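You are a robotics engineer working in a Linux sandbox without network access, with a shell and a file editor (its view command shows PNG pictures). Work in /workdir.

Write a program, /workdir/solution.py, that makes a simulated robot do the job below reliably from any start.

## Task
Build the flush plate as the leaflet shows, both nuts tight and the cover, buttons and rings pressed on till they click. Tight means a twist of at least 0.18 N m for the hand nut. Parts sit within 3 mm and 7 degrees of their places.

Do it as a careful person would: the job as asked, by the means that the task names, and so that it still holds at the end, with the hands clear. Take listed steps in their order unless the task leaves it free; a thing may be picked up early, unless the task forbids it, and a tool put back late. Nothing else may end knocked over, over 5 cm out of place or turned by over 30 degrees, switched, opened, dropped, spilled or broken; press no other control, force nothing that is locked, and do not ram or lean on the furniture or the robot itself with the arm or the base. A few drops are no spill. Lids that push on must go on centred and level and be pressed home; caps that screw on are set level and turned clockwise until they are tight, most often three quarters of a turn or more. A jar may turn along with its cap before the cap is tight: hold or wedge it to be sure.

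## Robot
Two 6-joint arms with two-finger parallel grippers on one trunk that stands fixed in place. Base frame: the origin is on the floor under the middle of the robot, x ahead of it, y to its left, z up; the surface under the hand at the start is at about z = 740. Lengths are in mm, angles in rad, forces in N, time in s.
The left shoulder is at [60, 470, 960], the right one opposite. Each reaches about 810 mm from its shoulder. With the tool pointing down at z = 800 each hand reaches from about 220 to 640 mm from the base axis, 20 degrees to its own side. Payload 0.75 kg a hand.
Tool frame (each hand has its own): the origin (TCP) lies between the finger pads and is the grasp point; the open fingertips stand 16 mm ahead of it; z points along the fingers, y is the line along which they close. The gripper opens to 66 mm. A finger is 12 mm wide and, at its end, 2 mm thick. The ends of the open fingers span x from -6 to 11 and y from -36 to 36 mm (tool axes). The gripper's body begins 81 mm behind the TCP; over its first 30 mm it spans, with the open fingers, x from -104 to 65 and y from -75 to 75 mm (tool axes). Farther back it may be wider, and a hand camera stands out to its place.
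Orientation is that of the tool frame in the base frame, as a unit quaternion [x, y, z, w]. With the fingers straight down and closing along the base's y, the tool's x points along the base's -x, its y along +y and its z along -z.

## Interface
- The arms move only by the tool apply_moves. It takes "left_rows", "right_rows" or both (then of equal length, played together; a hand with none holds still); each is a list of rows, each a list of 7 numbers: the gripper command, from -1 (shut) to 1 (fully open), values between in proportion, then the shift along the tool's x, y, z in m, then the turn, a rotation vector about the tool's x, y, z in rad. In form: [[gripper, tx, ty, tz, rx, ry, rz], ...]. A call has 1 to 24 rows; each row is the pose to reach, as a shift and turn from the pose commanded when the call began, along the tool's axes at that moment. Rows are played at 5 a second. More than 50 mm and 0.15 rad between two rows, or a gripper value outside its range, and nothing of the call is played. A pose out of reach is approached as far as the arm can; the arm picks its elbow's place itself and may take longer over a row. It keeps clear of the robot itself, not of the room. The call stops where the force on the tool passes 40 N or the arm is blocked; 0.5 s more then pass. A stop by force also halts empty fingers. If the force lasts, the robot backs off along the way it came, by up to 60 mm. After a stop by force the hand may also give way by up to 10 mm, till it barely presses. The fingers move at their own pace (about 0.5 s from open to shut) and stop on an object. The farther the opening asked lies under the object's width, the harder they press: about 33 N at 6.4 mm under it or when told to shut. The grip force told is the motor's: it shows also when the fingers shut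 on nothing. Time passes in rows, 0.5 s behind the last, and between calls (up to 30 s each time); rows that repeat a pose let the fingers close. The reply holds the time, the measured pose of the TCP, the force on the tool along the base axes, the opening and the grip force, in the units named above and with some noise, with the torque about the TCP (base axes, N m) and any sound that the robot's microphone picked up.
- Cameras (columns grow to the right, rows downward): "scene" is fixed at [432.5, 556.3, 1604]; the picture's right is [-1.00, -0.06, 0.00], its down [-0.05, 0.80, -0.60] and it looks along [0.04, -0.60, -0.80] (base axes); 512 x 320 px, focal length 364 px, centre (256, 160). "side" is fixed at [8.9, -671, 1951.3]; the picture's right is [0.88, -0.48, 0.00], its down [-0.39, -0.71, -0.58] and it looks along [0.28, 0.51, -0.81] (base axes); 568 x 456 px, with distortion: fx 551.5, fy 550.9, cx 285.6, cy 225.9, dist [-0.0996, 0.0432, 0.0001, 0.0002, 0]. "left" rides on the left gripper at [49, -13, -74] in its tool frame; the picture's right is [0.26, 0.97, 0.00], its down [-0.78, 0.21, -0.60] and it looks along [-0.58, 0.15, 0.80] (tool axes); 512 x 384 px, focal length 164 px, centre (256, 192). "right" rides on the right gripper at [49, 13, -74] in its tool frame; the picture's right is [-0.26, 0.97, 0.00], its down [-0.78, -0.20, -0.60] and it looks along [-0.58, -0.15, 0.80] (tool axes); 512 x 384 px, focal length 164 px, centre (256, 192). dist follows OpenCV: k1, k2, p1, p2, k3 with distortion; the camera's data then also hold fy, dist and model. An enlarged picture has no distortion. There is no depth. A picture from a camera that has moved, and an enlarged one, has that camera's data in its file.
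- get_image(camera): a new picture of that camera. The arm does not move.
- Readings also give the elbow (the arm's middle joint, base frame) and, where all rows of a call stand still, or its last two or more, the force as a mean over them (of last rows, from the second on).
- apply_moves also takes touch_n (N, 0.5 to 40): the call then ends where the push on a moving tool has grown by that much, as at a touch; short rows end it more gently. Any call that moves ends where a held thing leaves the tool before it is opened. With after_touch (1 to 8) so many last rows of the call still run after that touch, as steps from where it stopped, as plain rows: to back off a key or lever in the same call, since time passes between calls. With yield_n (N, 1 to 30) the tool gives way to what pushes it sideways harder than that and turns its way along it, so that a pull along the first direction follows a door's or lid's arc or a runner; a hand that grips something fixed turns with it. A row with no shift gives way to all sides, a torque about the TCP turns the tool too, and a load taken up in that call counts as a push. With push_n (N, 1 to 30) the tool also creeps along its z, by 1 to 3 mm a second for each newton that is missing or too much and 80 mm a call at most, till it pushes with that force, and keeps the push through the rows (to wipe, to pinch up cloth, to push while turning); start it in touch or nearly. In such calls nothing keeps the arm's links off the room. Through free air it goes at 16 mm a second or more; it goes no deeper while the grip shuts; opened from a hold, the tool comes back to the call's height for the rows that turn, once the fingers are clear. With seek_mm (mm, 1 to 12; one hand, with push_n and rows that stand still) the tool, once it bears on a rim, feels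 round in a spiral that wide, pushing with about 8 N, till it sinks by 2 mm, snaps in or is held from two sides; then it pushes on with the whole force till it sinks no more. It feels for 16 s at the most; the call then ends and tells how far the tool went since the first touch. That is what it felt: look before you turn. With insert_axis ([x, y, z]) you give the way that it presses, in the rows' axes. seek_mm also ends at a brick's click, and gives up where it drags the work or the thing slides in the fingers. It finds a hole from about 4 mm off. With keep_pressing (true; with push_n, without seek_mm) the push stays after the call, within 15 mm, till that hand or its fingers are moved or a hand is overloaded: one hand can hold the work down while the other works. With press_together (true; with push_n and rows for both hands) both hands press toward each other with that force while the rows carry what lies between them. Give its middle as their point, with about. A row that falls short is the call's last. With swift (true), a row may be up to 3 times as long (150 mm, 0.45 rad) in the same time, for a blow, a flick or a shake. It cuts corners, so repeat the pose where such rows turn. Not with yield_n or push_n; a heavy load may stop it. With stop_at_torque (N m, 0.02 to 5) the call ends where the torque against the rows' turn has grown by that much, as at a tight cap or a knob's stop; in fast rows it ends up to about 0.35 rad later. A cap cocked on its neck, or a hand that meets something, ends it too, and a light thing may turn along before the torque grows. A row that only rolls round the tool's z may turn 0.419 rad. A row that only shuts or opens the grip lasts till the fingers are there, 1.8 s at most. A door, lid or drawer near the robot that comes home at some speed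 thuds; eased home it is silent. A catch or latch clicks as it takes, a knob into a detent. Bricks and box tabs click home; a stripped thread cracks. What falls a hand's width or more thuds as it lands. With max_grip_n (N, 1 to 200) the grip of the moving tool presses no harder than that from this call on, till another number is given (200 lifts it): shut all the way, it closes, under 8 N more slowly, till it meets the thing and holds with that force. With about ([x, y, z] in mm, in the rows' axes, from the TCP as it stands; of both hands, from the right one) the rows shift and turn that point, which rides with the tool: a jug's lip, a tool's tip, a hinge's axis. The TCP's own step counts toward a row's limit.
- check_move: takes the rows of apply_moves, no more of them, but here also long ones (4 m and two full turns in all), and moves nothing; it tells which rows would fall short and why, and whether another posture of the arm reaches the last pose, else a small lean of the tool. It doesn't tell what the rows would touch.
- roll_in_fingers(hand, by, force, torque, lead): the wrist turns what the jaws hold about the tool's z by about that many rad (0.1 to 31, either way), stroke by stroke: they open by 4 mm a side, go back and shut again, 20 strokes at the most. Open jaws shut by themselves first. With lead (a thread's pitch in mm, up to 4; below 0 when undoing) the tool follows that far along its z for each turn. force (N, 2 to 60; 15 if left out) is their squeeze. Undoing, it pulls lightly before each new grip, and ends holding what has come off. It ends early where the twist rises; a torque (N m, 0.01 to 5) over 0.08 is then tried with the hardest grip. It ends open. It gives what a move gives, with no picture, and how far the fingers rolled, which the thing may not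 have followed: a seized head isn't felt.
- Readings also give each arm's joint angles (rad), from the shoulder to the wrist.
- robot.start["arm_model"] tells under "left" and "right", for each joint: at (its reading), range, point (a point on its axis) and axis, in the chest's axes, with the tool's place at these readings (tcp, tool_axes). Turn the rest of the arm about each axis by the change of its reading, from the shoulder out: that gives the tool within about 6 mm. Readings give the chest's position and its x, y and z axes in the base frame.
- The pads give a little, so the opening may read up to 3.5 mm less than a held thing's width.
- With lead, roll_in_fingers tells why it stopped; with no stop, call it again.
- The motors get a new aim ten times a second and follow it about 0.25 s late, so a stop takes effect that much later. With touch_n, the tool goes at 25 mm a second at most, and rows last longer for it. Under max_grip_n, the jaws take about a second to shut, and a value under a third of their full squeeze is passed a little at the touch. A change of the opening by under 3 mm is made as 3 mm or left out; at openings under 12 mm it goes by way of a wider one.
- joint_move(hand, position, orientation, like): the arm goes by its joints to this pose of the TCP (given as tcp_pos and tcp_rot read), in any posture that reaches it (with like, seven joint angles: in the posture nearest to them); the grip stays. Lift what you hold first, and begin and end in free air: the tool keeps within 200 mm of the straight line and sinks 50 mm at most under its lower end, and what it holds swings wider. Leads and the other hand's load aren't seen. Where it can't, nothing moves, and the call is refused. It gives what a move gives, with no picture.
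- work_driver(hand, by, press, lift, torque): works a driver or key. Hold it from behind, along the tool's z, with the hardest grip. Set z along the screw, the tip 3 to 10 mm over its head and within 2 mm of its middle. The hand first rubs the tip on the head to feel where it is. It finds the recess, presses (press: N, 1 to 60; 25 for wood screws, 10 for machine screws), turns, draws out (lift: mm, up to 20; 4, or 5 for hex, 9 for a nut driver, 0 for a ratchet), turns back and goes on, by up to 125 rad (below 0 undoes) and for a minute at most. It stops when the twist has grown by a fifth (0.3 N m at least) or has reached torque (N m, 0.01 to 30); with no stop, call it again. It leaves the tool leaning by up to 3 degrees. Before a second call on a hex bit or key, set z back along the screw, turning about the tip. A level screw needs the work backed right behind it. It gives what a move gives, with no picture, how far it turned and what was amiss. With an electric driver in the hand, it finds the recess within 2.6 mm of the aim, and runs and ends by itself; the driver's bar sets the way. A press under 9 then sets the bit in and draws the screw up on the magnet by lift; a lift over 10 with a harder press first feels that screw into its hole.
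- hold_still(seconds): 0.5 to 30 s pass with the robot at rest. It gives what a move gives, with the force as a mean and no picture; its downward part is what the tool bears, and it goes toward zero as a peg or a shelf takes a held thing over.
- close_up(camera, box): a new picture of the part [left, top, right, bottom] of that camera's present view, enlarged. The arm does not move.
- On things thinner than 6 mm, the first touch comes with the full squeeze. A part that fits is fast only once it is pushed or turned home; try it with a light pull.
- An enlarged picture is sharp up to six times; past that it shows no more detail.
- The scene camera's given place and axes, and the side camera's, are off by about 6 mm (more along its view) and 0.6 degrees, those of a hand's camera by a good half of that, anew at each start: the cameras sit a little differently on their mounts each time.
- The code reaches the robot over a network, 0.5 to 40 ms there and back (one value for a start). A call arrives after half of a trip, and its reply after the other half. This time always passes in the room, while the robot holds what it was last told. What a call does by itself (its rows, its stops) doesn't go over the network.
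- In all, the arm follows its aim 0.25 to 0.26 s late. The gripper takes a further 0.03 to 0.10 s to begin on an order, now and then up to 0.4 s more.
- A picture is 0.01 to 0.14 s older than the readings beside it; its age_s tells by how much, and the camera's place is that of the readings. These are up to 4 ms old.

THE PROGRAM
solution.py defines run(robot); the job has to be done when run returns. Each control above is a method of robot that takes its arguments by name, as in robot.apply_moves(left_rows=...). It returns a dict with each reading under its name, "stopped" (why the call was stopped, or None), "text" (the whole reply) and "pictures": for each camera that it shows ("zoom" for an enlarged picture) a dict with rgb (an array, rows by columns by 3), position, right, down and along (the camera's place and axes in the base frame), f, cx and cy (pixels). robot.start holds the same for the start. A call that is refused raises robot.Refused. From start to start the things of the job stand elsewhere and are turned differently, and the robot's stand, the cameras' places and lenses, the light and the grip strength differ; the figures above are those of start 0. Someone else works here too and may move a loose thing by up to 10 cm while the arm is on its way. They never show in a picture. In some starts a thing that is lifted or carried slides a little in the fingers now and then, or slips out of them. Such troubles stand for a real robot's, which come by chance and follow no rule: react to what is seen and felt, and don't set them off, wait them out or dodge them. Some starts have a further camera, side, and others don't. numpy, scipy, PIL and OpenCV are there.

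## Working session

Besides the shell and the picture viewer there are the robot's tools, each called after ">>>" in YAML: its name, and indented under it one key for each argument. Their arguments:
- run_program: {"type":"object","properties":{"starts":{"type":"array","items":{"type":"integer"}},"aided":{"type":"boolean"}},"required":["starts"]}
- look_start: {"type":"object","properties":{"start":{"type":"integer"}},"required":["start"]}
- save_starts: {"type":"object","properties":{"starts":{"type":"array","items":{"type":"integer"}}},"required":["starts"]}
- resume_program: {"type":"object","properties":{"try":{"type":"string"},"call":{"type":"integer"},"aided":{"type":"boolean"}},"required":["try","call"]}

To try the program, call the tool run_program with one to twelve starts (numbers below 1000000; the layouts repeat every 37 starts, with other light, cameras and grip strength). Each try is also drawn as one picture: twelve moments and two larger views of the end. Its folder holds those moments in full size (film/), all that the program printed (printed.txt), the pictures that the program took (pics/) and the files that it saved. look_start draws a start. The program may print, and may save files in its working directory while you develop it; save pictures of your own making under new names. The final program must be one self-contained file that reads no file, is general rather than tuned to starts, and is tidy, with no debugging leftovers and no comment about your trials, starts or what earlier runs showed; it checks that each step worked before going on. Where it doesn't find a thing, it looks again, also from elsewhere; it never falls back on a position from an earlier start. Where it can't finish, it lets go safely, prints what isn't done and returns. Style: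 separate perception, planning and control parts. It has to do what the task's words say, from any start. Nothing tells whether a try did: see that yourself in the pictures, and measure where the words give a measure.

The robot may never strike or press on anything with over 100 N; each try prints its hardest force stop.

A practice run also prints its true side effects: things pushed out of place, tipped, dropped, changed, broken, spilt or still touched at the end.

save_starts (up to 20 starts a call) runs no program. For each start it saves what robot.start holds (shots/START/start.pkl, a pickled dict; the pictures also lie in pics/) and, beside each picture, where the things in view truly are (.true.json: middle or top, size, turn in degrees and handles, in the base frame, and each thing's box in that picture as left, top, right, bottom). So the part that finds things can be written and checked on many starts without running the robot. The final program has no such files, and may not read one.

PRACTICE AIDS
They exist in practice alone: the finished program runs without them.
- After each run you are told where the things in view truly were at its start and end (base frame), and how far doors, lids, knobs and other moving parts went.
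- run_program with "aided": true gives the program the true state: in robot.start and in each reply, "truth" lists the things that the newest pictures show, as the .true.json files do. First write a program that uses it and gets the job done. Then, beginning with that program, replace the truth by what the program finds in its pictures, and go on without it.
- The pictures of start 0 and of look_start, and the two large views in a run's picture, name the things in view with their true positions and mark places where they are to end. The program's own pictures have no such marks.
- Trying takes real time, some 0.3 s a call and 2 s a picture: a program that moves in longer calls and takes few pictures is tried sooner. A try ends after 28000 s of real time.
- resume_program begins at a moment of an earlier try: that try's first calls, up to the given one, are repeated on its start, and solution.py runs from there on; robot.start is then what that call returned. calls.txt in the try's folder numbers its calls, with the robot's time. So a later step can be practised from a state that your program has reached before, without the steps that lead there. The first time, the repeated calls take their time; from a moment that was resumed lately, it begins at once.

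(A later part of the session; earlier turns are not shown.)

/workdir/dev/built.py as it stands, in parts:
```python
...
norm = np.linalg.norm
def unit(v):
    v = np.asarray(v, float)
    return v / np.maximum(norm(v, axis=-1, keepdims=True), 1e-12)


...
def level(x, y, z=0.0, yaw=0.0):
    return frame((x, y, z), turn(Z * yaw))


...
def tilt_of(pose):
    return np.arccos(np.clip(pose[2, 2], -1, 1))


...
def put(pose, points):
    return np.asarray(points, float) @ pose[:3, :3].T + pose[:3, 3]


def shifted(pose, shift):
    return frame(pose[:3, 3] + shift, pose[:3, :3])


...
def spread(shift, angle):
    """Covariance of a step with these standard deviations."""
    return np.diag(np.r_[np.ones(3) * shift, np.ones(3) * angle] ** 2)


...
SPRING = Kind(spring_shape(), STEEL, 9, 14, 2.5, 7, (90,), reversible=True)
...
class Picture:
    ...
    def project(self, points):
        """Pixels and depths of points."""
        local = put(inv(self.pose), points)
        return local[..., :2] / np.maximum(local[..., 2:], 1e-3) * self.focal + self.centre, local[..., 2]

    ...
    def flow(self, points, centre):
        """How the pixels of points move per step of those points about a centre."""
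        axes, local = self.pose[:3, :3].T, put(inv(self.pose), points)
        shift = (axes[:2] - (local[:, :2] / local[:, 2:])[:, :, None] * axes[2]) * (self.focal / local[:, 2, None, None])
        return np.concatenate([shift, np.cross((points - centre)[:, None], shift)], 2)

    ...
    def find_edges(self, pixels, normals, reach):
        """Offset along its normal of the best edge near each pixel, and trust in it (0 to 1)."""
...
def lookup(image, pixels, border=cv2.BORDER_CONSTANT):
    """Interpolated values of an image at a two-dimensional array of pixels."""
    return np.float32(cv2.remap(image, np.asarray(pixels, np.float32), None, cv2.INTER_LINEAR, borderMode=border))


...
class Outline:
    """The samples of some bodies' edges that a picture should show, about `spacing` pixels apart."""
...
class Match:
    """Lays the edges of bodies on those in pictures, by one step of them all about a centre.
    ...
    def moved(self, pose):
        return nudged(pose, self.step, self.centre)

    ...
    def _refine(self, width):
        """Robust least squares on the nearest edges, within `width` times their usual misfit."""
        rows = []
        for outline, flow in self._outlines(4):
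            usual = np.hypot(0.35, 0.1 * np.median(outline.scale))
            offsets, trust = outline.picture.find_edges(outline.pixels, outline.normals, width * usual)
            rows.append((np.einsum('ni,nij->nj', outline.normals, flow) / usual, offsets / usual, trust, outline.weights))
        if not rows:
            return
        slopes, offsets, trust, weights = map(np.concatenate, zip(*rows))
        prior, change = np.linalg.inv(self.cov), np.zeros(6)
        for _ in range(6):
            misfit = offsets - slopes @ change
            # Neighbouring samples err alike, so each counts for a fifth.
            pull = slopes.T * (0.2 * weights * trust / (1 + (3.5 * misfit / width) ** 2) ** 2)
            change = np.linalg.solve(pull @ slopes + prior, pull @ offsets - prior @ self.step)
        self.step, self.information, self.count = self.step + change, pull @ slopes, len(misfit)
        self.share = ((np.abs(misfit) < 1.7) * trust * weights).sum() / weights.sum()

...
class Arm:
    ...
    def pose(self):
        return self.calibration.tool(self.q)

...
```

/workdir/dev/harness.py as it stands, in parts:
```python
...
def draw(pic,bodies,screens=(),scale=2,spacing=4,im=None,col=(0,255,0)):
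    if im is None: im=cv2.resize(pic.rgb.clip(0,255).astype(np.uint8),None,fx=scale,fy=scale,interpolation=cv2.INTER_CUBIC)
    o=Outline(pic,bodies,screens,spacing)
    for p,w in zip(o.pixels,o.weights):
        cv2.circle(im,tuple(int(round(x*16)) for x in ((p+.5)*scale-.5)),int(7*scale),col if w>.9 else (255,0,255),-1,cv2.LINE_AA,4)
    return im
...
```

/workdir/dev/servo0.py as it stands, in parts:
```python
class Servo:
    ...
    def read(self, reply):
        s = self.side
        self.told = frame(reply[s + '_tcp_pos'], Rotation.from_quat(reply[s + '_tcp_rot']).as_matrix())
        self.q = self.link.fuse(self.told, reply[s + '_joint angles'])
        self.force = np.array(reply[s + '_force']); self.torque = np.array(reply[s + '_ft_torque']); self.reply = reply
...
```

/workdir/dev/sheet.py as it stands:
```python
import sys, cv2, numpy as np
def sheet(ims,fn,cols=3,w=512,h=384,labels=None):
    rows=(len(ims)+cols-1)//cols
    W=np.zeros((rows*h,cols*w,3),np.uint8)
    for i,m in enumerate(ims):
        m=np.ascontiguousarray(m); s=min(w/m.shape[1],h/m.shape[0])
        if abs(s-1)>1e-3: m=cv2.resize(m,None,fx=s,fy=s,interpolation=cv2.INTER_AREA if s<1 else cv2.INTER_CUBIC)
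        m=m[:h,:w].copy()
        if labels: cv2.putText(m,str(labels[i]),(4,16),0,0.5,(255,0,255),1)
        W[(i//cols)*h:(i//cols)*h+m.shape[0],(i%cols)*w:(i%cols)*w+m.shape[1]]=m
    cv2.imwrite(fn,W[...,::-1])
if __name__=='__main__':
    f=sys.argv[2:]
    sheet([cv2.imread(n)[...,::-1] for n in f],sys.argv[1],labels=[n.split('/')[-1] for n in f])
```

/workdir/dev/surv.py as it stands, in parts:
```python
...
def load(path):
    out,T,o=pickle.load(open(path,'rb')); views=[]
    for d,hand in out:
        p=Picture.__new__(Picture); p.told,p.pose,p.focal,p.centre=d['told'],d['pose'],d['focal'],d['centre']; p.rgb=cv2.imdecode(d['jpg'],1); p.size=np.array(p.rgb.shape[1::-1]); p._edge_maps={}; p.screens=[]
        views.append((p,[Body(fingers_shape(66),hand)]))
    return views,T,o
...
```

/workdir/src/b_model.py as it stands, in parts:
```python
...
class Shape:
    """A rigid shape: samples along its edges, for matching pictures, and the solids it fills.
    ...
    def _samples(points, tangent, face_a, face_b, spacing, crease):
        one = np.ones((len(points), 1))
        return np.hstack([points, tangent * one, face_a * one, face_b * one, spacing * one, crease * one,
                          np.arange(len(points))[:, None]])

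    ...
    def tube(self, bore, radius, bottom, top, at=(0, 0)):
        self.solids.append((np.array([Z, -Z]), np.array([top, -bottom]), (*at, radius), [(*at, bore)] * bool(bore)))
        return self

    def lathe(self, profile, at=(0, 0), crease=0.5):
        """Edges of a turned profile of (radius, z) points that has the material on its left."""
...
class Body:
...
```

```bash
cd /workdir/dev; cat > t19.py <<'E'
from harness import *
D=pickle.load(open('/tmp/held.pkl','rb'))
ims=[];lab=[]
for d in D[::9][:12]:
    p=d['pic']; P=level(*d['true'])
    im=draw(p,[Body(SPRING.shape,P)],scale=1,spacing=9)
    ims.append(im); lab.append('%s %d g%d t%.0f y%.0f'%(d['run'][1:],d['n'],d['grip'],d['tilt'],d['yaw']))
    print(d['run'],d['n'],d['true'],d['believed']-d['true'],d['tilt'],d['yaw'],p.focal,p.size)
sheet(ims,'/tmp/a.jpg',cols=4,w=480,h=360,labels=lab)
E
PYTHONPATH=$PYTHONPATH:. python t19.py
```

```text
036_start19 410 [-4.   44.25 70.  ] [-0.14 -0.25 -0.52] 4 31.0 985.8 [512 384]
036_start7 506 [-2.   41.25 42.  ] [-0.48  0.4   0.98] 3 44.0 978.1 [512 384]
037_start14 517 [-5.  42.5 71. ] [ 1.08 -0.83 -0.57] 1 -155.0 978.1 [512 384]
038_start1 397 [-0.75 42.25 50.  ] [ 1.7  -0.85 -3.54] 4 -51.0 978.1 [512 384]
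038_start15 461 [  0.75 -38.    71.  ] [-0.93  0.38  0.81] 4 85.0 985.8 [512 384]
038_start20 503 [ -1.   -42.25  52.  ] [ 1.91  1.6  -2.38] 3 110.0 985.8 [512 384]
038_start7 490 [-0.75 41.   72.  ] [-1.02  0.48  0.26] 3 41.0 985.8 [512 384]
039_start10 470 [ -2.25 -38.25  42.  ] [ 1.92 -0.83 -2.5 ] 1 -73.0 985.8 [512 384]
039_start2 418 [-1. 43. 19.] [ 0.48 -0.84 -2.26] 1 -176.0 978.1 [512 384]
039_start3 456 [ -2.  -41.5  42. ] [ 2.01 -2.9  -1.69] 1 -169.0 985.8 [512 384]
039_start4 482 [ -2. -40.  42.] [ 1.41 -0.44 -1.55] 1 165.0 985.8 [512 384]
039_start9 440 [-1.25 42.   42.  ] [ 0.49  0.07 -0.9 ] 1 63.0 978.1 [512 384]
```

View /tmp/a.jpg

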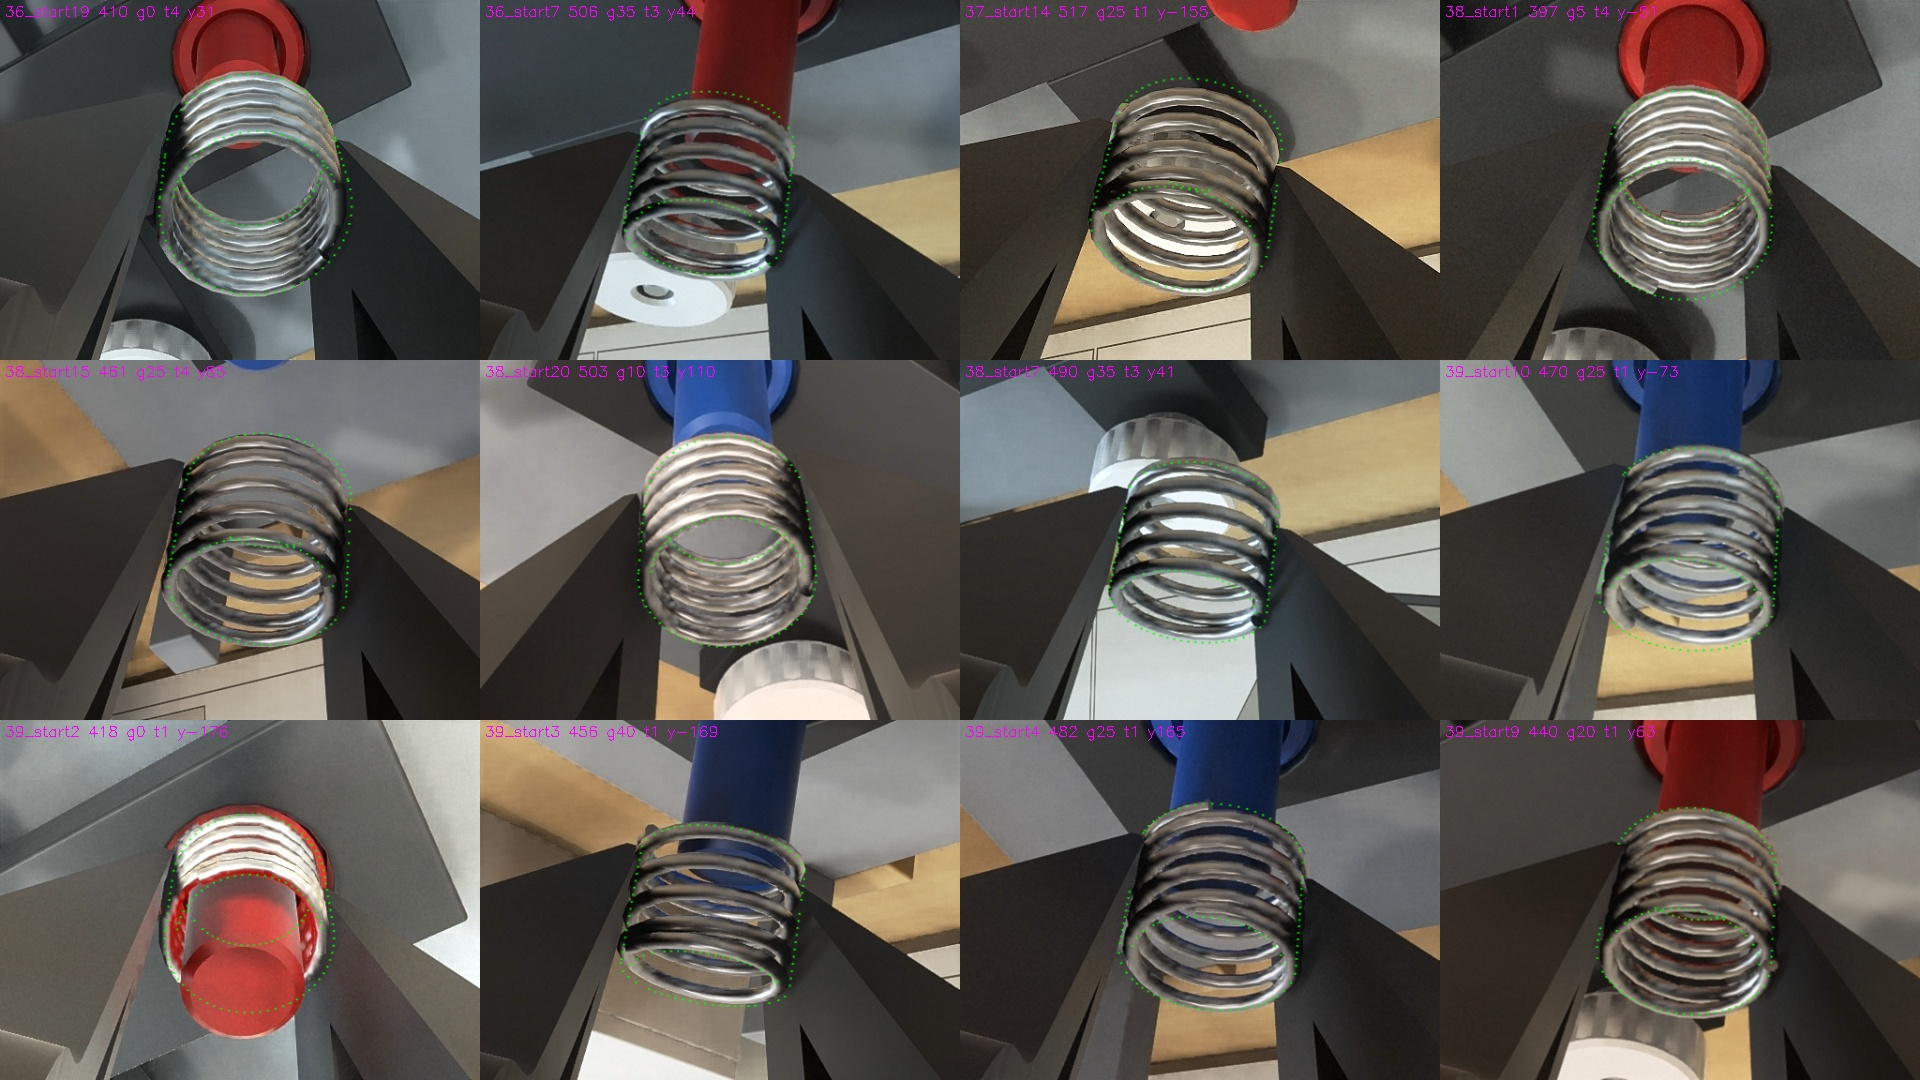

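```bash
cd /workdir/dev; cat > t19.py <<'E'
from harness import *
D=pickle.load(open('/tmp/held.pkl','rb'))
ims=[];lab=[]
S=[d for d in D if d['grip']>=25 and d['tilt']<=1]
seen=set(); T=[]
for d in S:
    k=(d['run'],round(d['true'][1]/42))
    if k not in seen: seen.add(k); T.append(d)
print(len(T))
for d in T[:8]:
    p=d['pic']; c=p.project(d['true']+(0,0,7))[0].astype(int)
    im=p.rgb[max(0,c[1]-135):c[1]+135,max(0,c[0]-135):c[0]+135]
    ims.append((255*(im/255)**.7).astype(np.uint8)); lab.append('%s %d g%d y%.0f h%.0f'%(d['run'][1:],d['n'],d['grip'],d['yaw'],np.degrees(np.arctan2(*(p.pose[:3,3]-d['true'])[1::-1]))))
sheet(ims,'/tmp/a.jpg',cols=4,w=480,h=480,labels=lab)
E
PYTHONPATH=$PYTHONPATH:. python t19.py
```

```text
9
```

View /tmp/a.jpg

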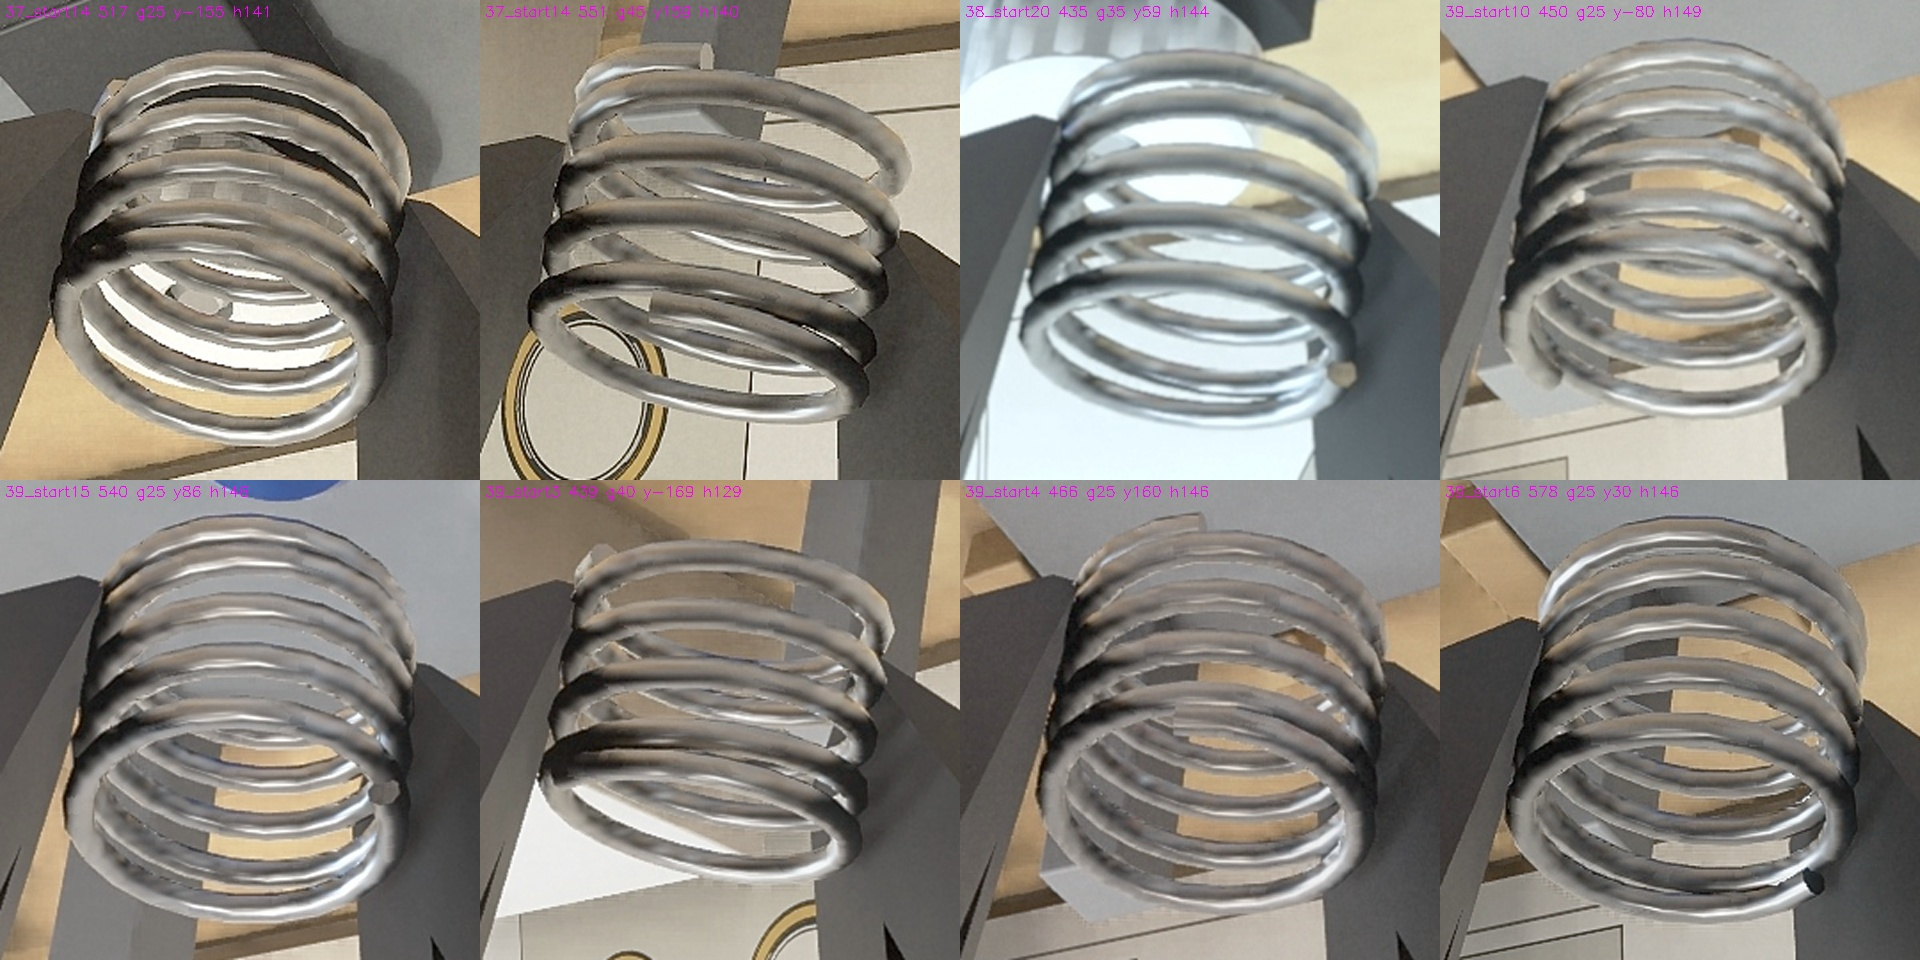

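```bash
cd /workdir/dev; cat > coil.py <<'E'
from harness import *
class Coil(Shape):
    def __init__(self, radius, wire, turns, heights, hand=1, phase=0):
        super().__init__()
        t = np.linspace(0, turns[-1], 321)
        self.path = np.c_[radius*np.cos(2*np.pi*t+phase*hand), hand*radius*np.sin(2*np.pi*t+phase*hand), np.interp(t, turns, heights)]
        self.wire=wire; self.t=t
    def samples(self, eye):
        tangent, rays, rows = np.gradient(self.path, axis=0), self.path - eye, []
        for side in (-1, 1):
            out = side * unit(np.cross(tangent, rays))
            points = self.path + self.wire * out
            along = rays @ unit(points - eye).T
            hidden = ((rays ** 2).sum(1)[:, None] - along ** 2 < (1.1*self.wire) ** 2) & (along < along.diagonal() - 3 * self.wire)
            rows.append(self._samples(points, unit(tangent), -unit(rays), unit(rays), norm(tangent[1]), 1)[~hidden.any(0)])
        return np.vstack(rows)
E
cat > t20.py <<'E'
from coil import *
D=pickle.load(open('/tmp/held.pkl','rb'))
S=[d for d in D if d['tilt']<=1]
seen=set(); T=[]
for d in S:
    k=(d['run'],round(d['true'][1]/42))
    if k not in seen: seen.add(k); T.append(d)
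print(len(T))
for hand in (1,-1):
  for h1 in (1.5,2,2.5):
    C=Coil(8,.72,[0,1,4,5],[.7,.7+h1,13.3-h1,13.3],hand)
    sh=[]
    for d in T:
        P=level(*d['true'],np.radians(d['yaw']))
        m=Match([d['pic']],[Body(C,P)],spread(1,(.015,.015,.02)),put(P,Z*7)); sh.append(m.share)
    print(hand,h1,np.mean(sh),np.round(sh,2))
E
PYTHONPATH=$PYTHONPATH:. python t20.py
```

```text
19
1 1.5 0.6839312343814699 [0.68 0.74 0.73 0.69 0.66 0.69 0.71 0.7  0.66 0.67 0.7  0.62 0.65 0.71 0.71 0.66 0.74 0.7  0.6 ]
1 2 0.6237661297081256 [0.57 0.66 0.62 0.62 0.67 0.62 0.57 0.62 0.68 0.58 0.71 0.65 0.66 0.61 0.63 0.64 0.64 0.56 0.55]
1 2.5 0.6239887378878519 [0.61 0.61 0.65 0.62 0.62 0.56 0.57 0.62 0.7  0.63 0.7  0.62 0.65 0.66 0.68 0.69 0.55 0.58 0.54]
-1 1.5 0.6306383502001554 [0.61 0.63 0.58 0.59 0.67 0.67 0.6  0.61 0.7  0.6  0.73 0.64 0.62 0.63 0.64 0.61 0.66 0.6  0.6 ]
-1 2 0.6055324027446465 [0.64 0.6  0.57 0.61 0.66 0.63 0.53 0.58 0.63 0.64 0.65 0.61 0.57 0.58 0.62 0.63 0.6  0.61 0.54]
-1 2.5 0.5989726271515201 [0.59 0.55 0.55 0.65 0.63 0.62 0.55 0.59 0.65 0.57 0.7  0.62 0.62 0.56 0.58 0.59 0.63 0.59 0.55]
```

```bash
cd /workdir/dev; cat > t21.py <<'E'
from coil import *
D=pickle.load(open('/tmp/held.pkl','rb'))
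S=[d for d in D if d['tilt']<=1]
seen=set(); T=[]
for d in S:
    k=(d['run'],round(d['true'][1]/42))
    if k not in seen: seen.add(k); T.append(d)
C=Coil(8,.72,[0,1,4,5],[.7,2.2,11.8,13.3],1)
ims=[]
for d in [d for d in T if d['grip']>=20][:8]:
    P=level(*d['true'],np.radians(d['yaw'])); p=d['pic']
    m=Match([p],[Body(C,P)],spread(1,(.015,.015,.02)),put(P,Z*7)); print(m.step*MR,m.share)
    im=draw(p,[Body(C,m.moved(P))],scale=2,spacing=4); c=p.project(d['true']+(0,0,7))[0].astype(int)*2
    ims.append(im[max(0,c[1]-250):c[1]+250,max(0,c[0]-250):c[0]+250])
sheet(ims,'/tmp/a.jpg',cols=4,w=500,h=500)
E
PYTHONPATH=$PYTHONPATH:. python t21.py
```

```text
[-0.21 -0.15  1.46 -7.37  5.65 -0.19] 0.6810143007438814
[-0.84  0.31  1.35 -7.55 14.71 -1.18] 0.7379625858356834
[-1.58  1.27  0.97  2.2  13.68  0.13] 0.7280402442268213
[ -1.12   1.34   0.88 -13.36  -9.57  -0.78] 0.6863473319411277
[-0.96  0.7   1.16  2.33  7.42 -0.24] 0.7055027498440309
[-1.49  0.64  1.21  3.05  4.1   0.8 ] 0.6953572123855739
[ -1.02   0.95   1.36 -16.26   4.78  -1.51] 0.6670141167640686
[-1.69  1.43  0.5  17.33  8.29  0.02] 0.7084870866667001
```

View /tmp/a.jpg

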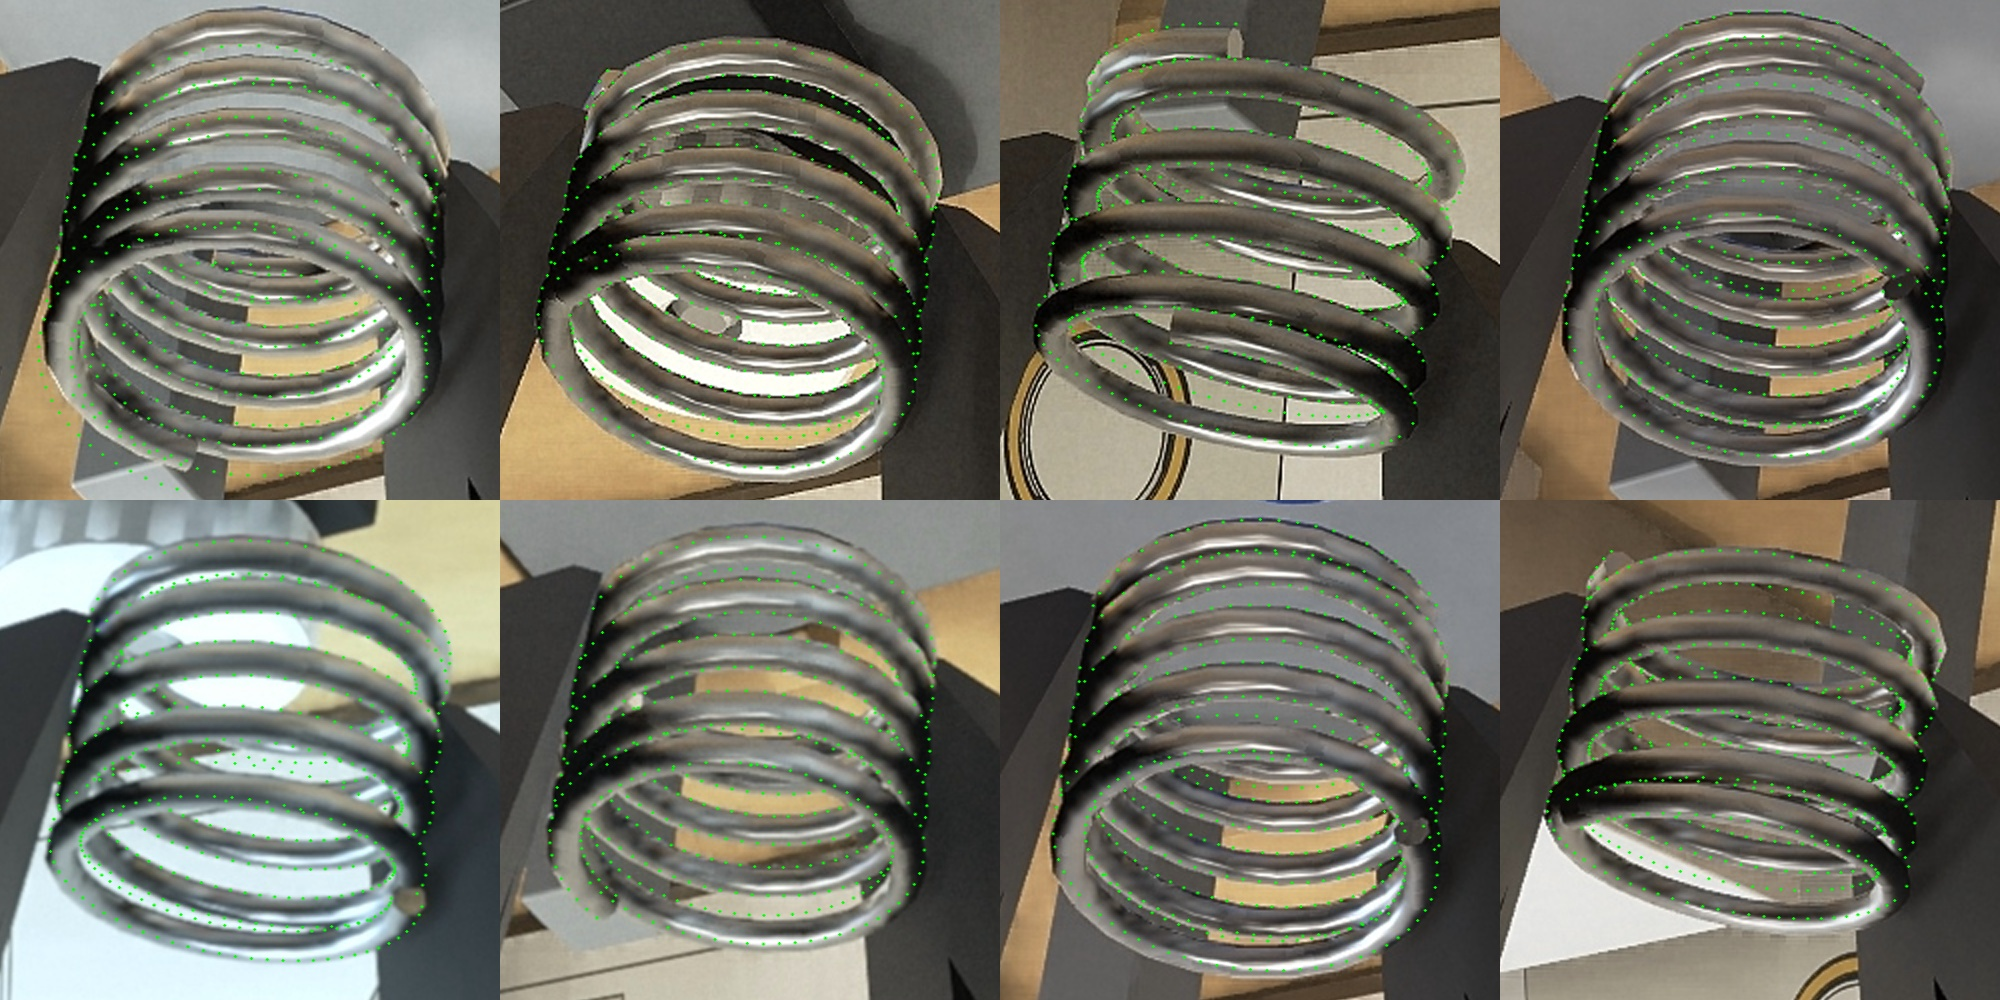

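```bash
cd /workdir/dev; cat > t22.py <<'E'
from coil import *
D=pickle.load(open('/tmp/held.pkl','rb'))
T=[d for d in D if d['tilt']<=1]
K=np.array([0,.25,.5,.75,1,1.25,1.5,2])
def model(x):
    return Coil(x[0],x[1],np.r_[K,2.5,5-K[::-1]],np.r_[x[2:],7,14-x[2:][::-1]])
def pts(x,eye):
    C=model(x); tangent,rays=np.gradient(C.path,axis=0),C.path-eye
    return np.vstack([C.path+C.wire*s*unit(np.cross(tangent,rays)) for s in (-1,1)])
x=np.r_[8.25,.75,np.interp(K,[0,1,2.5],[.7,2.2,7])]
for it in range(8):
    C=model(x); H=np.eye(len(x))*4; g=np.zeros(len(x)); sh=[]; dep=[]
    for d in T:
        P0=level(*d['true'],np.radians(d['yaw'])); p=d['pic']; cov=spread(.7,(.015,.015,.02))
        if it in (0,3): m=Match([p],[Body(C,P0)],cov,put(P0,Z*7)); d['step']=m.step
        else:
            m=Match.__new__(Match); m.pictures,m.bodies,m.riders,m.screens,m.centre,m.cov,m.step=[p],[Body(C,P0)],(),[],put(P0,Z*7),cov,d['step']
            m._refine(6); m._refine(4); d['step']=m.step
        P=m.moved(P0); sh.append(m.share); dep.append(m.step[:3]@unit(P[:3,3]-p.pose[:3,3]))
        o=Outline(p,[Body(C,P)],(),4); eye=put(inv(P),p.pose[:3,3]); A=put(P,pts(x,eye)); idx=cKDTree(A).query(o.points)[1]
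        off,tr=p.find_edges(o.pixels,o.normals,4.5)
        J=np.array([((p.project(put(P,pts(x+1e-3*e,eye))[idx])[0]-o.pixels)*o.normals).sum(1)*1e3 for e in np.eye(len(x))]).T
        F=np.einsum('ni,nij->nj',o.normals,p.flow(o.points,m.centre+m.step[:3]))
        w=.2*tr/(1+(off/1.5)**2)**2
        Hp=F.T*w@F+np.linalg.inv(cov); gp=F.T*w@off-np.linalg.inv(cov)@m.step; B=J.T*w@F
        H+=J.T*w@J-B@np.linalg.solve(Hp,B.T); g+=J.T*w@off-B@np.linalg.solve(Hp,gp)
    x=x+1.5*np.linalg.solve(H,g); print(it,'%.3f'%np.mean(sh),'depth %.2f+-%.2f'%(np.mean(dep),np.std(dep)),np.round(x,2))
E
PYTHONPATH=$PYTHONPATH:. python t22.py
```

```text
0 0.664 depth 0.05+-0.42 [8.22 0.75 0.7  1.04 1.44 1.8  2.14 2.98 3.76 5.38]
1 0.671 depth -0.03+-0.40 [8.21 0.75 0.69 1.   1.42 1.75 2.1  2.97 3.74 5.37]
2 0.676 depth -0.04+-0.39 [8.2  0.76 0.7  0.96 1.42 1.69 2.08 2.95 3.72 5.37]
3 0.685 depth 0.01+-0.37 [8.18 0.76 0.71 0.92 1.42 1.63 2.06 2.95 3.72 5.37]
4 0.690 depth -0.02+-0.35 [8.17 0.76 0.72 0.87 1.42 1.56 2.05 2.94 3.71 5.37]
5 0.697 depth -0.05+-0.34 [8.17 0.77 0.73 0.82 1.42 1.47 2.05 2.94 3.71 5.36]
6 0.702 depth -0.05+-0.36 [8.16 0.77 0.74 0.78 1.43 1.37 2.06 2.93 3.71 5.36]
7 0.710 depth -0.03+-0.38 [8.16 0.78 0.76 0.76 1.42 1.28 2.08 2.92 3.72 5.36]
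```

```bash
cd /workdir/dev; sed -i 's/^x=np.r_.*/x=np.r_[8.15,.78,np.interp(K,[0,.6,2.5],[.8,.8,7])]/; s/^K=np.array.*/K=np.array([0,.3,.6,1,1.5,2])/; s/range(8)/range(6)/' t22.py; PYTHONPATH=$PYTHONPATH:. python t22.py
```

```text
0 0.756 depth 0.06+-0.40 [8.13 0.79 0.79 0.79 0.79 2.1  3.74 5.36]
1 0.760 depth -0.03+-0.36 [8.13 0.79 0.78 0.79 0.79 2.09 3.73 5.36]
2 0.761 depth -0.00+-0.34 [8.13 0.8  0.78 0.79 0.79 2.08 3.73 5.36]
3 0.751 depth 0.06+-0.39 [8.12 0.8  0.79 0.79 0.79 2.09 3.73 5.36]
4 0.752 depth -0.02+-0.39 [8.12 0.8  0.78 0.79 0.79 2.09 3.73 5.36]
5 0.753 depth 0.00+-0.39 [8.12 0.8  0.78 0.79 0.79 2.08 3.73 5.36]
```

```bash
cd /workdir/dev; cat > t23.py <<'E'
from coil import *
D=pickle.load(open('/tmp/held.pkl','rb'))
C=Coil(8.12,.8,[0,.6,4.4,5],[.8,.8,13.2,13.2])
rng=np.random.default_rng(0)
def fit(d,P,slide,N,trust,good):
    axes=np.kron(np.eye(2),d['tool'][:3,:3]); best=None
    for attempt,width in enumerate((slide,3,3,7,7)):
        cov=axes@spread((width,.4,width),(.012,.03*width*trust,.012))@axes.T
        for k in range(N):
            m=Match([d['pic']],[Body(C,P@level(0,0,0,k*2*np.pi/N))],cov,put(d['tool'],PINCH),seed=attempt)
            if best is None or m.share>best.share+.0: best=m
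        if best.share>good: break
    return best,attempt
N,trust,good,sig=int(sys.argv[1]),float(sys.argv[2]),float(sys.argv[3]),float(sys.argv[4])
E=[];t0=time.process_time()
for d in D[::2]:
    P0=level(*d['true'],rng.uniform(0,6.3)); P=shifted(P0,d['tool'][:3,:3]@(rng.normal(size=3)*(sig,0,sig)))
    m,a=fit(d,P,1.5,N,trust,good); Q=m.moved(P); e=put(Q,Z*7)-put(P0,Z*7); ray=unit(P0[:3,3]-d['pic'].pose[:3,3])
    E.append((e@ray,norm(e-ray*(e@ray)),m.share,a,np.degrees(tilt_of(Q)),d['tilt'],(d['believed']-d['true'])@ray))
E=np.array(E); print(sys.argv[1:],'time %.1f'%((time.process_time()-t0)/len(E)),'mean',E.mean(0),'sd',E.std(0)); print(E[np.argsort(-np.hypot(E[:,0],E[:,1]))[:5]])
E
export OMP_NUM_THREADS=1 OPENBLAS_NUM_THREADS=1; nproc; (PYTHONPATH=$PYTHONPATH:. python t23.py 6 1 .65 1 & PYTHONPATH=$PYTHONPATH:. python t23.py 8 .5 .65 1 & PYTHONPATH=$PYTHONPATH:. python t23.py 6 .5 .65 3 & wait)
```

```text
1
['6', '.5', '.65', '3'] time 0.9 mean [0.65 0.58 0.7  0.65 1.14 2.1  1.79] sd [1.97 0.34 0.08 1.44 1.03 1.83 1.77]
[[ 5.7   1.63  0.66  0.    0.14  1.    1.39]
 [ 5.67  0.63  0.67  0.    1.17  3.   -1.08]
 [-5.21  1.01  0.49  4.    1.05  0.    1.98]
 [ 5.13  0.71  0.55  4.    0.27  0.    1.72]
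 [ 4.93  1.06  0.64  4.    2.45  5.    2.9 ]]
['6', '1', '.65', '1'] time 0.9 mean [0.63 0.65 0.69 0.79 3.16 2.1  1.79] sd [1.9  0.59 0.08 1.57 5.77 1.83 1.77]
[[10.21  4.29  0.54  4.   28.48  0.    1.72]
 [ 3.43  0.97  0.69  0.    4.84  5.    2.9 ]
 [-3.49  0.67  0.49  4.    5.77  1.    0.37]
 [ 3.15  0.96  0.64  4.    0.6   1.    0.14]
 [ 3.06  0.32  0.66  0.    1.26  2.    2.71]]
['8', '.5', '.65', '1'] time 1.1 mean [0.8  0.63 0.71 0.56 1.39 2.1  1.79] sd [1.81 0.5  0.08 1.36 2.77 1.83 1.77]
[[ 8.77  3.62  0.55  4.   20.4   0.    1.72]
 [ 4.67  0.96  0.66  0.    1.3   3.   -1.08]
 [ 4.2   1.17  0.66  1.    4.48  5.    2.9 ]
 [ 4.28  0.33  0.69  0.    1.19  5.    2.28]
 [ 3.47  0.68  0.63  4.    0.49  0.    2.08]]
```

```bash
cd /workdir/dev; cat > t24.py <<'E'
from harness import *
import re
for d in sorted(glob.glob('/workdir/runs/03[5-9]_*')):
    try: L=open(d+'/o.txt').read().split('\n')
    except Exception: continue
    for l in L:
        m=re.match(r'\[(\d+)\] TAKE (.*) (left|right) tilt (\S+)',l)
        if m: name,side,tilt,k=m[2],m[3],m[4],0
        m=re.match(r'\[(\d+)\]   held \[(.*?)\] share (\S+).* at \[(.*?)\]',l)
        if m:
            s=np.array(m[2].split(),float); k+=1
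            if 'spring' not in name and norm(s[:3])>1.6: print(d.split('/')[-1],m[1],name[-12:],'tilt',tilt,'k',k,np.round(s,1),m[3],'z',m[4].split()[2])
E
PYTHONPATH=$PYTHONPATH:. python t24.py | cut -c1-140
```

```text
035_start0 477 cover plate tilt 15 k 2 [  1.2  -0.1   5.1  15.3  20.8 -23.3] 0.72 z 66.39
036_start8 519 flush button tilt 0 k 1 [-2.1  0.3 -0.4  0.5 -7.8 -0.7] 0.64 z 24.39
036_start8 568 flush button tilt 25 k 1 [-1.7  0.5  2.  -3.9 -0.7  1.2] 0.72 z 22.78
037_start13 612 flush button tilt 15 k 1 [ -2.1   0.2   0.1  -3.1 -10.6   1. ] 0.81 z 25.95
037_start14 323 ear hand nut tilt 25 k 1 [ 2.1  0.  -0.6 -1.6  7.4  0.8] 0.87 z 31.84
037_start16 129 far hand nut tilt 20 k 1 [-1.7 -0.1 -0.8 -2.2 -5.5  0.8] 0.78 z 30.38
037_start16 255 ear hand nut tilt 40 k 1 [-1.7  0.1 -0.5 -2.  -0.2  1.8] 0.80 z 25.42
037_start16 666 flush button tilt 10 k 1 [ -1.6  -0.1  -0.2   3.  -10.   -0.5] 0.82 z 29.98
037_start16 711 ge trim ring tilt 35 k 1 [-1.8  0.  -0.2 -4.9 -5.4  3.5] 0.80 z 26.26
038_start1 464 cover plate tilt 20 k 2 [1.2 0.  2.  9.2 5.6 0.8] 0.80 z 62.78
038_start1 555 flush button tilt 15 k 2 [  0.4  -0.1   2.  -11.2   0.8   2.9] 0.86 z 69.86
038_start20 92 cross brace tilt 25 k 1 [-1.7 -0.2 -0.3 -3.9 -4.2  5.9] 0.84 z 16.53
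038_start20 718 ll trim ring tilt 10 k 1 [-2.6 -0.2 -0.   8.8 -6.4 -1.4] 0.85 z 27.67
038_start23 295 ear hand nut tilt 25 k 1 [ -8.1   0.1  -5.6   1.1 497.   -1.8] 0.79 z 33.06
038_start23 442 red push rod tilt 5 k 1 [-2.   0.1 -0.  14.8 -1.4 -1. ] 0.93 z 30.14
038_start23 729 ge trim ring tilt 5 k 1 [ -2.5   0.1  -0.4  -6.7 -10.2   0.9] 0.87 z 30.57
038_start4 61 cross brace tilt 15 k 1 [-1.7  0.1  0.   5.2 -7.3  8.4] 0.81 z 27.75
038_start4 94 far hand nut tilt 25 k 1 [-2.2  0.1 -0.8 -6.9 -7.9  3.2] 0.87 z 28.07
038_start4 231 ear hand nut tilt 10 k 1 [-0.4  0.2 -1.9 20.8  8.8 -3.5] 0.75 z 30.58
038_start4 352 red push rod tilt 10 k 1 [-1.1  0.2 -1.2 13.6 -8.6 -2.3] 0.94 z 25.41
039_start10 611 flush button tilt 25 k 1 [-1.7  0.3  0.2  6.2 -5.3 -2.7] 0.81 z 26.65
039_start10 662 flush button tilt 15 k 1 [-1.1 -0.3 -1.7  1.6 -7.  -0.1] 0.81 z 28.6
039_start10 709 ge trim ring tilt 10 k 1 [-2.4  0.2  0.  -5.5 -6.7  1. ] 0.84 z 28.48
039_start15 638 flush button tilt 15 k 1 [ -1.8   0.   -0.3 -15.1  -2.6   3.8] 0.83 z 29.36
039_start4 352 red push rod tilt 10 k 1 [ -3.4   0.1  -1.7  -8.3 -10.2   1.3] 0.92 z 27.61
039_start4 654 flush button tilt 25 k 1 [-2.4  0.3 -1.2 -5.  -4.   2.1] 0.73 z 25.34
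039_start9 70 cross brace tilt 25 k 1 [-2.  -0.   0.3  9.5  0.9 22.9] 0.78 z 31.21
039_start9 593 flush button tilt 20 k 1 [ -1.5  -0.3  -0.8   5.1 -12.   -1.9] 0.80 z 32.01
```

```bash
cd /workdir/dev; cat > t23.py <<'E'
from coil import *
D=pickle.load(open('/tmp/held.pkl','rb'))
C=Coil(8.12,.8,[0,.6,4.4,5],[.8,.8,13.2,13.2])
rng=np.random.default_rng(0)
def ring(d,P,slide):
    axes=np.kron(np.eye(2),d['tool'][:3,:3]); best=None
    for attempt,width in enumerate((slide,3,3,7,7)):
        cov=axes@spread((width,.4,width),(.012,.03*width*.05,.012))@axes.T
        m=Match([d['pic']],[Body(SPRING.shape,P)],cov,put(d['tool'],PINCH),seed=attempt)
        if best is None or m.share>best.share+.04: best=m
        if best.share>.65: break
    return best.moved(P)
def fit(d,P,N,lat,dep,tilt):
    mid=put(P,Z*7); ray=np.r_[unit(mid-d['pic'].pose[:3,3]),0,0,0]; cov=spread(lat,tilt)+np.outer(ray,ray)*dep**2
    R=[]
    for k in range(N):
        Q=P@level(0,0,0,k*2*np.pi/N); m=Match([d['pic']],[Body(C,Q)],cov,mid,seed=k); Q=m.moved(Q)
        o=Outline(d['pic'],[Body(C,Q)],(),3); off,tr=d['pic'].find_edges(o.pixels,o.normals,3)
        rgb=np.log(d['pic'].rgb+np.float32(24)); g=norm(lookup(rgb,(o.pixels+o.normals*1.2)[None])-lookup(rgb,(o.pixels-o.normals*1.2)[None]),axis=2)[0]
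        R.append((Q,m.share,np.mean(tr*np.exp(-.5*(off/.8)**2)),np.mean(np.sqrt(g)),np.mean(g)))
    return R
N,lat,dep,tilt=int(sys.argv[1]),float(sys.argv[2]),float(sys.argv[3]),float(sys.argv[4])
E=[];t0=time.process_time()
for d in D[::2]:
    if d['tilt']>3: continue
    P0=level(*d['true'],rng.uniform(0,6.3)); P=ring(d,shifted(P0,d['tool'][:3,:3]@(rng.normal(size=3)*(1.5,0,1.5))),1.5); ray=unit(P0[:3,3]-d['pic'].pose[:3,3])
    R=fit(d,P,N,lat,dep,tilt)
    E.append([(put(Q,Z*7)-put(P0,Z*7))@ray for Q in [P]+[max(R,key=lambda r:r[j])[0] for j in (1,2,3,4)]]+[np.median([(put(r[0],Z*7)-put(P0,Z*7))@ray for r in R])])
E=np.array(E); print(sys.argv[1:],len(E),'time %.1f'%((time.process_time()-t0)/len(E)),'mean',E.mean(0),'sd',E.std(0),'max',np.abs(E).max(0))
E
for a in "8 .5 2 .015" "12 .7 2 .02"; do PYTHONPATH=$PYTHONPATH:. python t23.py $a; done
```

```text
['8', '.5', '2', '.015'] 40 time 1.4 mean [1.5  0.62 0.6  0.66 0.69 1.88] sd [1.44 1.25 1.32 1.32 1.25 1.44] max [5.59 5.1  5.1  4.63 4.63 5.62]
['12', '.7', '2', '.02'] 40 time 2.2 mean [1.5  0.67 0.74 0.77 0.74 1.95] sd [1.44 1.38 1.41 1.28 1.35 1.4 ] max [5.59 5.13 4.95 4.45 4.45 5.42]
```

```bash
cd /workdir/dev; cat > t25.py <<'E'
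from coil import *
D=pickle.load(open('/tmp/held.pkl','rb'))
C=Coil(8.12,.8,[0,.6,4.4,5],[.8,.8,13.2,13.2])
for d in [d for d in D if d['tilt']<=1][::4]:
    P0=level(*d['true'],np.radians(d['yaw'])); ray=unit(put(P0,Z*7)-d['pic'].pose[:3,3]); r=np.r_[ray,0,0,0]; out=[];o2=[]
    for dep in range(-4,7):
        P=shifted(P0,ray*dep); cov=spread(.6,.015)-np.outer(r,r)*.359
        m=Match([d['pic']],[Body(C,P)],cov,put(P,Z*7)); out.append(m.share)
        o=Outline(d['pic'],[Body(C,m.moved(P))],(),3); rgb=np.log(d['pic'].rgb+np.float32(24)); g=norm(lookup(rgb,(o.pixels+o.normals*1.2)[None])-lookup(rgb,(o.pixels-o.normals*1.2)[None]),axis=2)[0]; o2.append(np.sqrt(g).mean())
    print(d['run'][1:],d['grip'],np.round(np.array(out)*100).astype(int),np.round(np.array(o2)*100).astype(int),'%.1f'%((d['believed']-d['true'])@ray))
E
PYTHONPATH=$PYTHONPATH:. python t25.py
```

```text
37_start13 20 [57 69 64 58 69 66 68 64 65 60 60] [56 61 62 60 62 64 63 61 59 59 58] 0.6
37_start14 45 [63 66 79 85 85 75 63 63 61 56 58] [64 66 71 83 80 68 64 63 61 60 59] 1.5
38_start1 15 [65 64 62 80 82 62 64 58 65 64 58] [63 64 61 72 73 63 64 63 62 63 63] 3.0
38_start20 35 [57 60 71 79 80 78 72 66 64 57 56] [56 58 62 66 73 71 66 62 62 60 59] 0.3
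39_start15 10 [65 72 66 67 69 65 65 67 65 62 68] [60 66 61 61 63 63 64 66 63 61 64] 2.1
39_start15 25 [51 51 53 57 58 55 53 53 55 53 43] [52 55 56 58 60 57 57 56 57 55 50] 0.4
39_start2 10 [65 69 67 63 63 69 68 68 69 67 65] [58 58 60 61 60 60 58 60 61 58 63] 1.8
39_start3 5 [61 68 69 68 77 78 73 68 61 63 63] [55 60 62 62 64 64 61 59 61 60 61] 1.5
39_start3 40 [65 75 87 86 84 78 65 68 65 63 65] [63 67 78 84 77 68 66 66 65 63 66] 3.9
39_start4 25 [57 61 66 65 59 65 62 64 65 69 66] [53 53 55 57 54 58 60 62 62 61 60] 2.1
39_start6 10 [69 71 71 70 69 64 65 63 65 64 65] [70 74 77 73 75 70 69 70 70 71 70] 6.3
39_start6 25 [48 51 51 52 50 56 47 51 52 51 45] [51 53 55 55 56 61 54 54 54 54 53] 1.7
39_start9 35 [53 53 61 71 75 74 66 58 53 61 57] [51 52 53 57 62 61 55 53 52 55 56] 5.0
```

```bash
cd /workdir/dev; cat > t26.py <<'E'
from coil import *
D=pickle.load(open('/tmp/held.pkl','rb'))
def ring(d,S,P,slide):
    axes=np.kron(np.eye(2),d['tool'][:3,:3]); best=None
    for attempt,width in enumerate((slide,3,3,7,7)):
        cov=axes@spread((width,.4,width),(.012,.03*width*.05,.012))@axes.T
        m=Match([d['pic']],[Body(S,P)],cov,put(d['tool'],PINCH),seed=attempt)
        if best is None or m.share>best.share+.04: best=m
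        if best.share>.65: break
    return best.moved(P),best.share,attempt
def shape(a,b,z,k=0):
    s=Shape().lathe([(a,7),(a,z),(b,z),(b,14-z),(a,14-z),(a,7)],crease=0)
    return s.tube(a,b,z,14-z)
for cfg in eval(sys.argv[1]):
    S=shape(*cfg); E=[]; rng=np.random.default_rng(0)
    for d in D:
        if d['tilt']>2: continue
        P0=level(*d['true']); P,sh,at=ring(d,S,shifted(P0,d['tool'][:3,:3]@(rng.normal(size=3)*(1.5,0,1))),1.5); ray=unit(P0[:3,3]-d['pic'].pose[:3,3]); e=P[:3,3]-P0[:3,3]
        E.append((e@ray,norm(e[:2]),e[2],sh,at))
    E=np.array(E); print(cfg,len(E),'mean',E.mean(0),'sd',E.std(0),'horiz>2.2: %.2f'%(E[:,1]>2.2).mean(),flush=True)
E
PYTHONPATH=$PYTHONPATH:. python t26.py "[(7.6,8.8,.6),(7.45,8.65,.75),(7.5,8.7,.9),(7.4,8.8,1),(7.35,8.9,1.1),(7.3,8.6,.6),(7.6,8.7,1.2),(7.4,8.6,1.)]"
```

```text
(7.6, 8.8, 0.6) 61 mean [ 1.56  1.43 -1.01  0.69  1.02] sd [1.46 1.01 0.98 0.07 1.69] horiz>2.2: 0.18
(7.45, 8.65, 0.75) 61 mean [ 0.19  1.03 -0.11  0.69  1.1 ] sd [1.44 0.75 0.97 0.07 1.72] horiz>2.2: 0.08
(7.5, 8.7, 0.9) 61 mean [ 0.37  1.23 -0.15  0.69  1.07] sd [1.65 0.88 1.   0.06 1.68] horiz>2.2: 0.11
(7.4, 8.8, 1) 61 mean [ 0.63  1.18 -0.33  0.7   1.15] sd [1.58 0.91 1.01 0.07 1.74] horiz>2.2: 0.10
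(7.35, 8.9, 1.1) 61 mean [ 0.95  1.17 -0.53  0.7   0.72] sd [1.3  0.84 0.85 0.06 1.47] horiz>2.2: 0.11
(7.3, 8.6, 0.6) 61 mean [ 0.87  1.19 -0.52  0.67  1.56] sd [1.51 0.89 1.02 0.06 1.91] horiz>2.2: 0.16
(7.6, 8.7, 1.2) 61 mean [0.17 1.1  0.08 0.68 1.15] sd [1.43 0.71 0.93 0.05 1.75] horiz>2.2: 0.10
(7.4, 8.6, 1.0) 61 mean [-0.31  1.37  0.32  0.69  1.31] sd [1.89 0.94 1.15 0.06 1.72] horiz>2.2: 0.21
```

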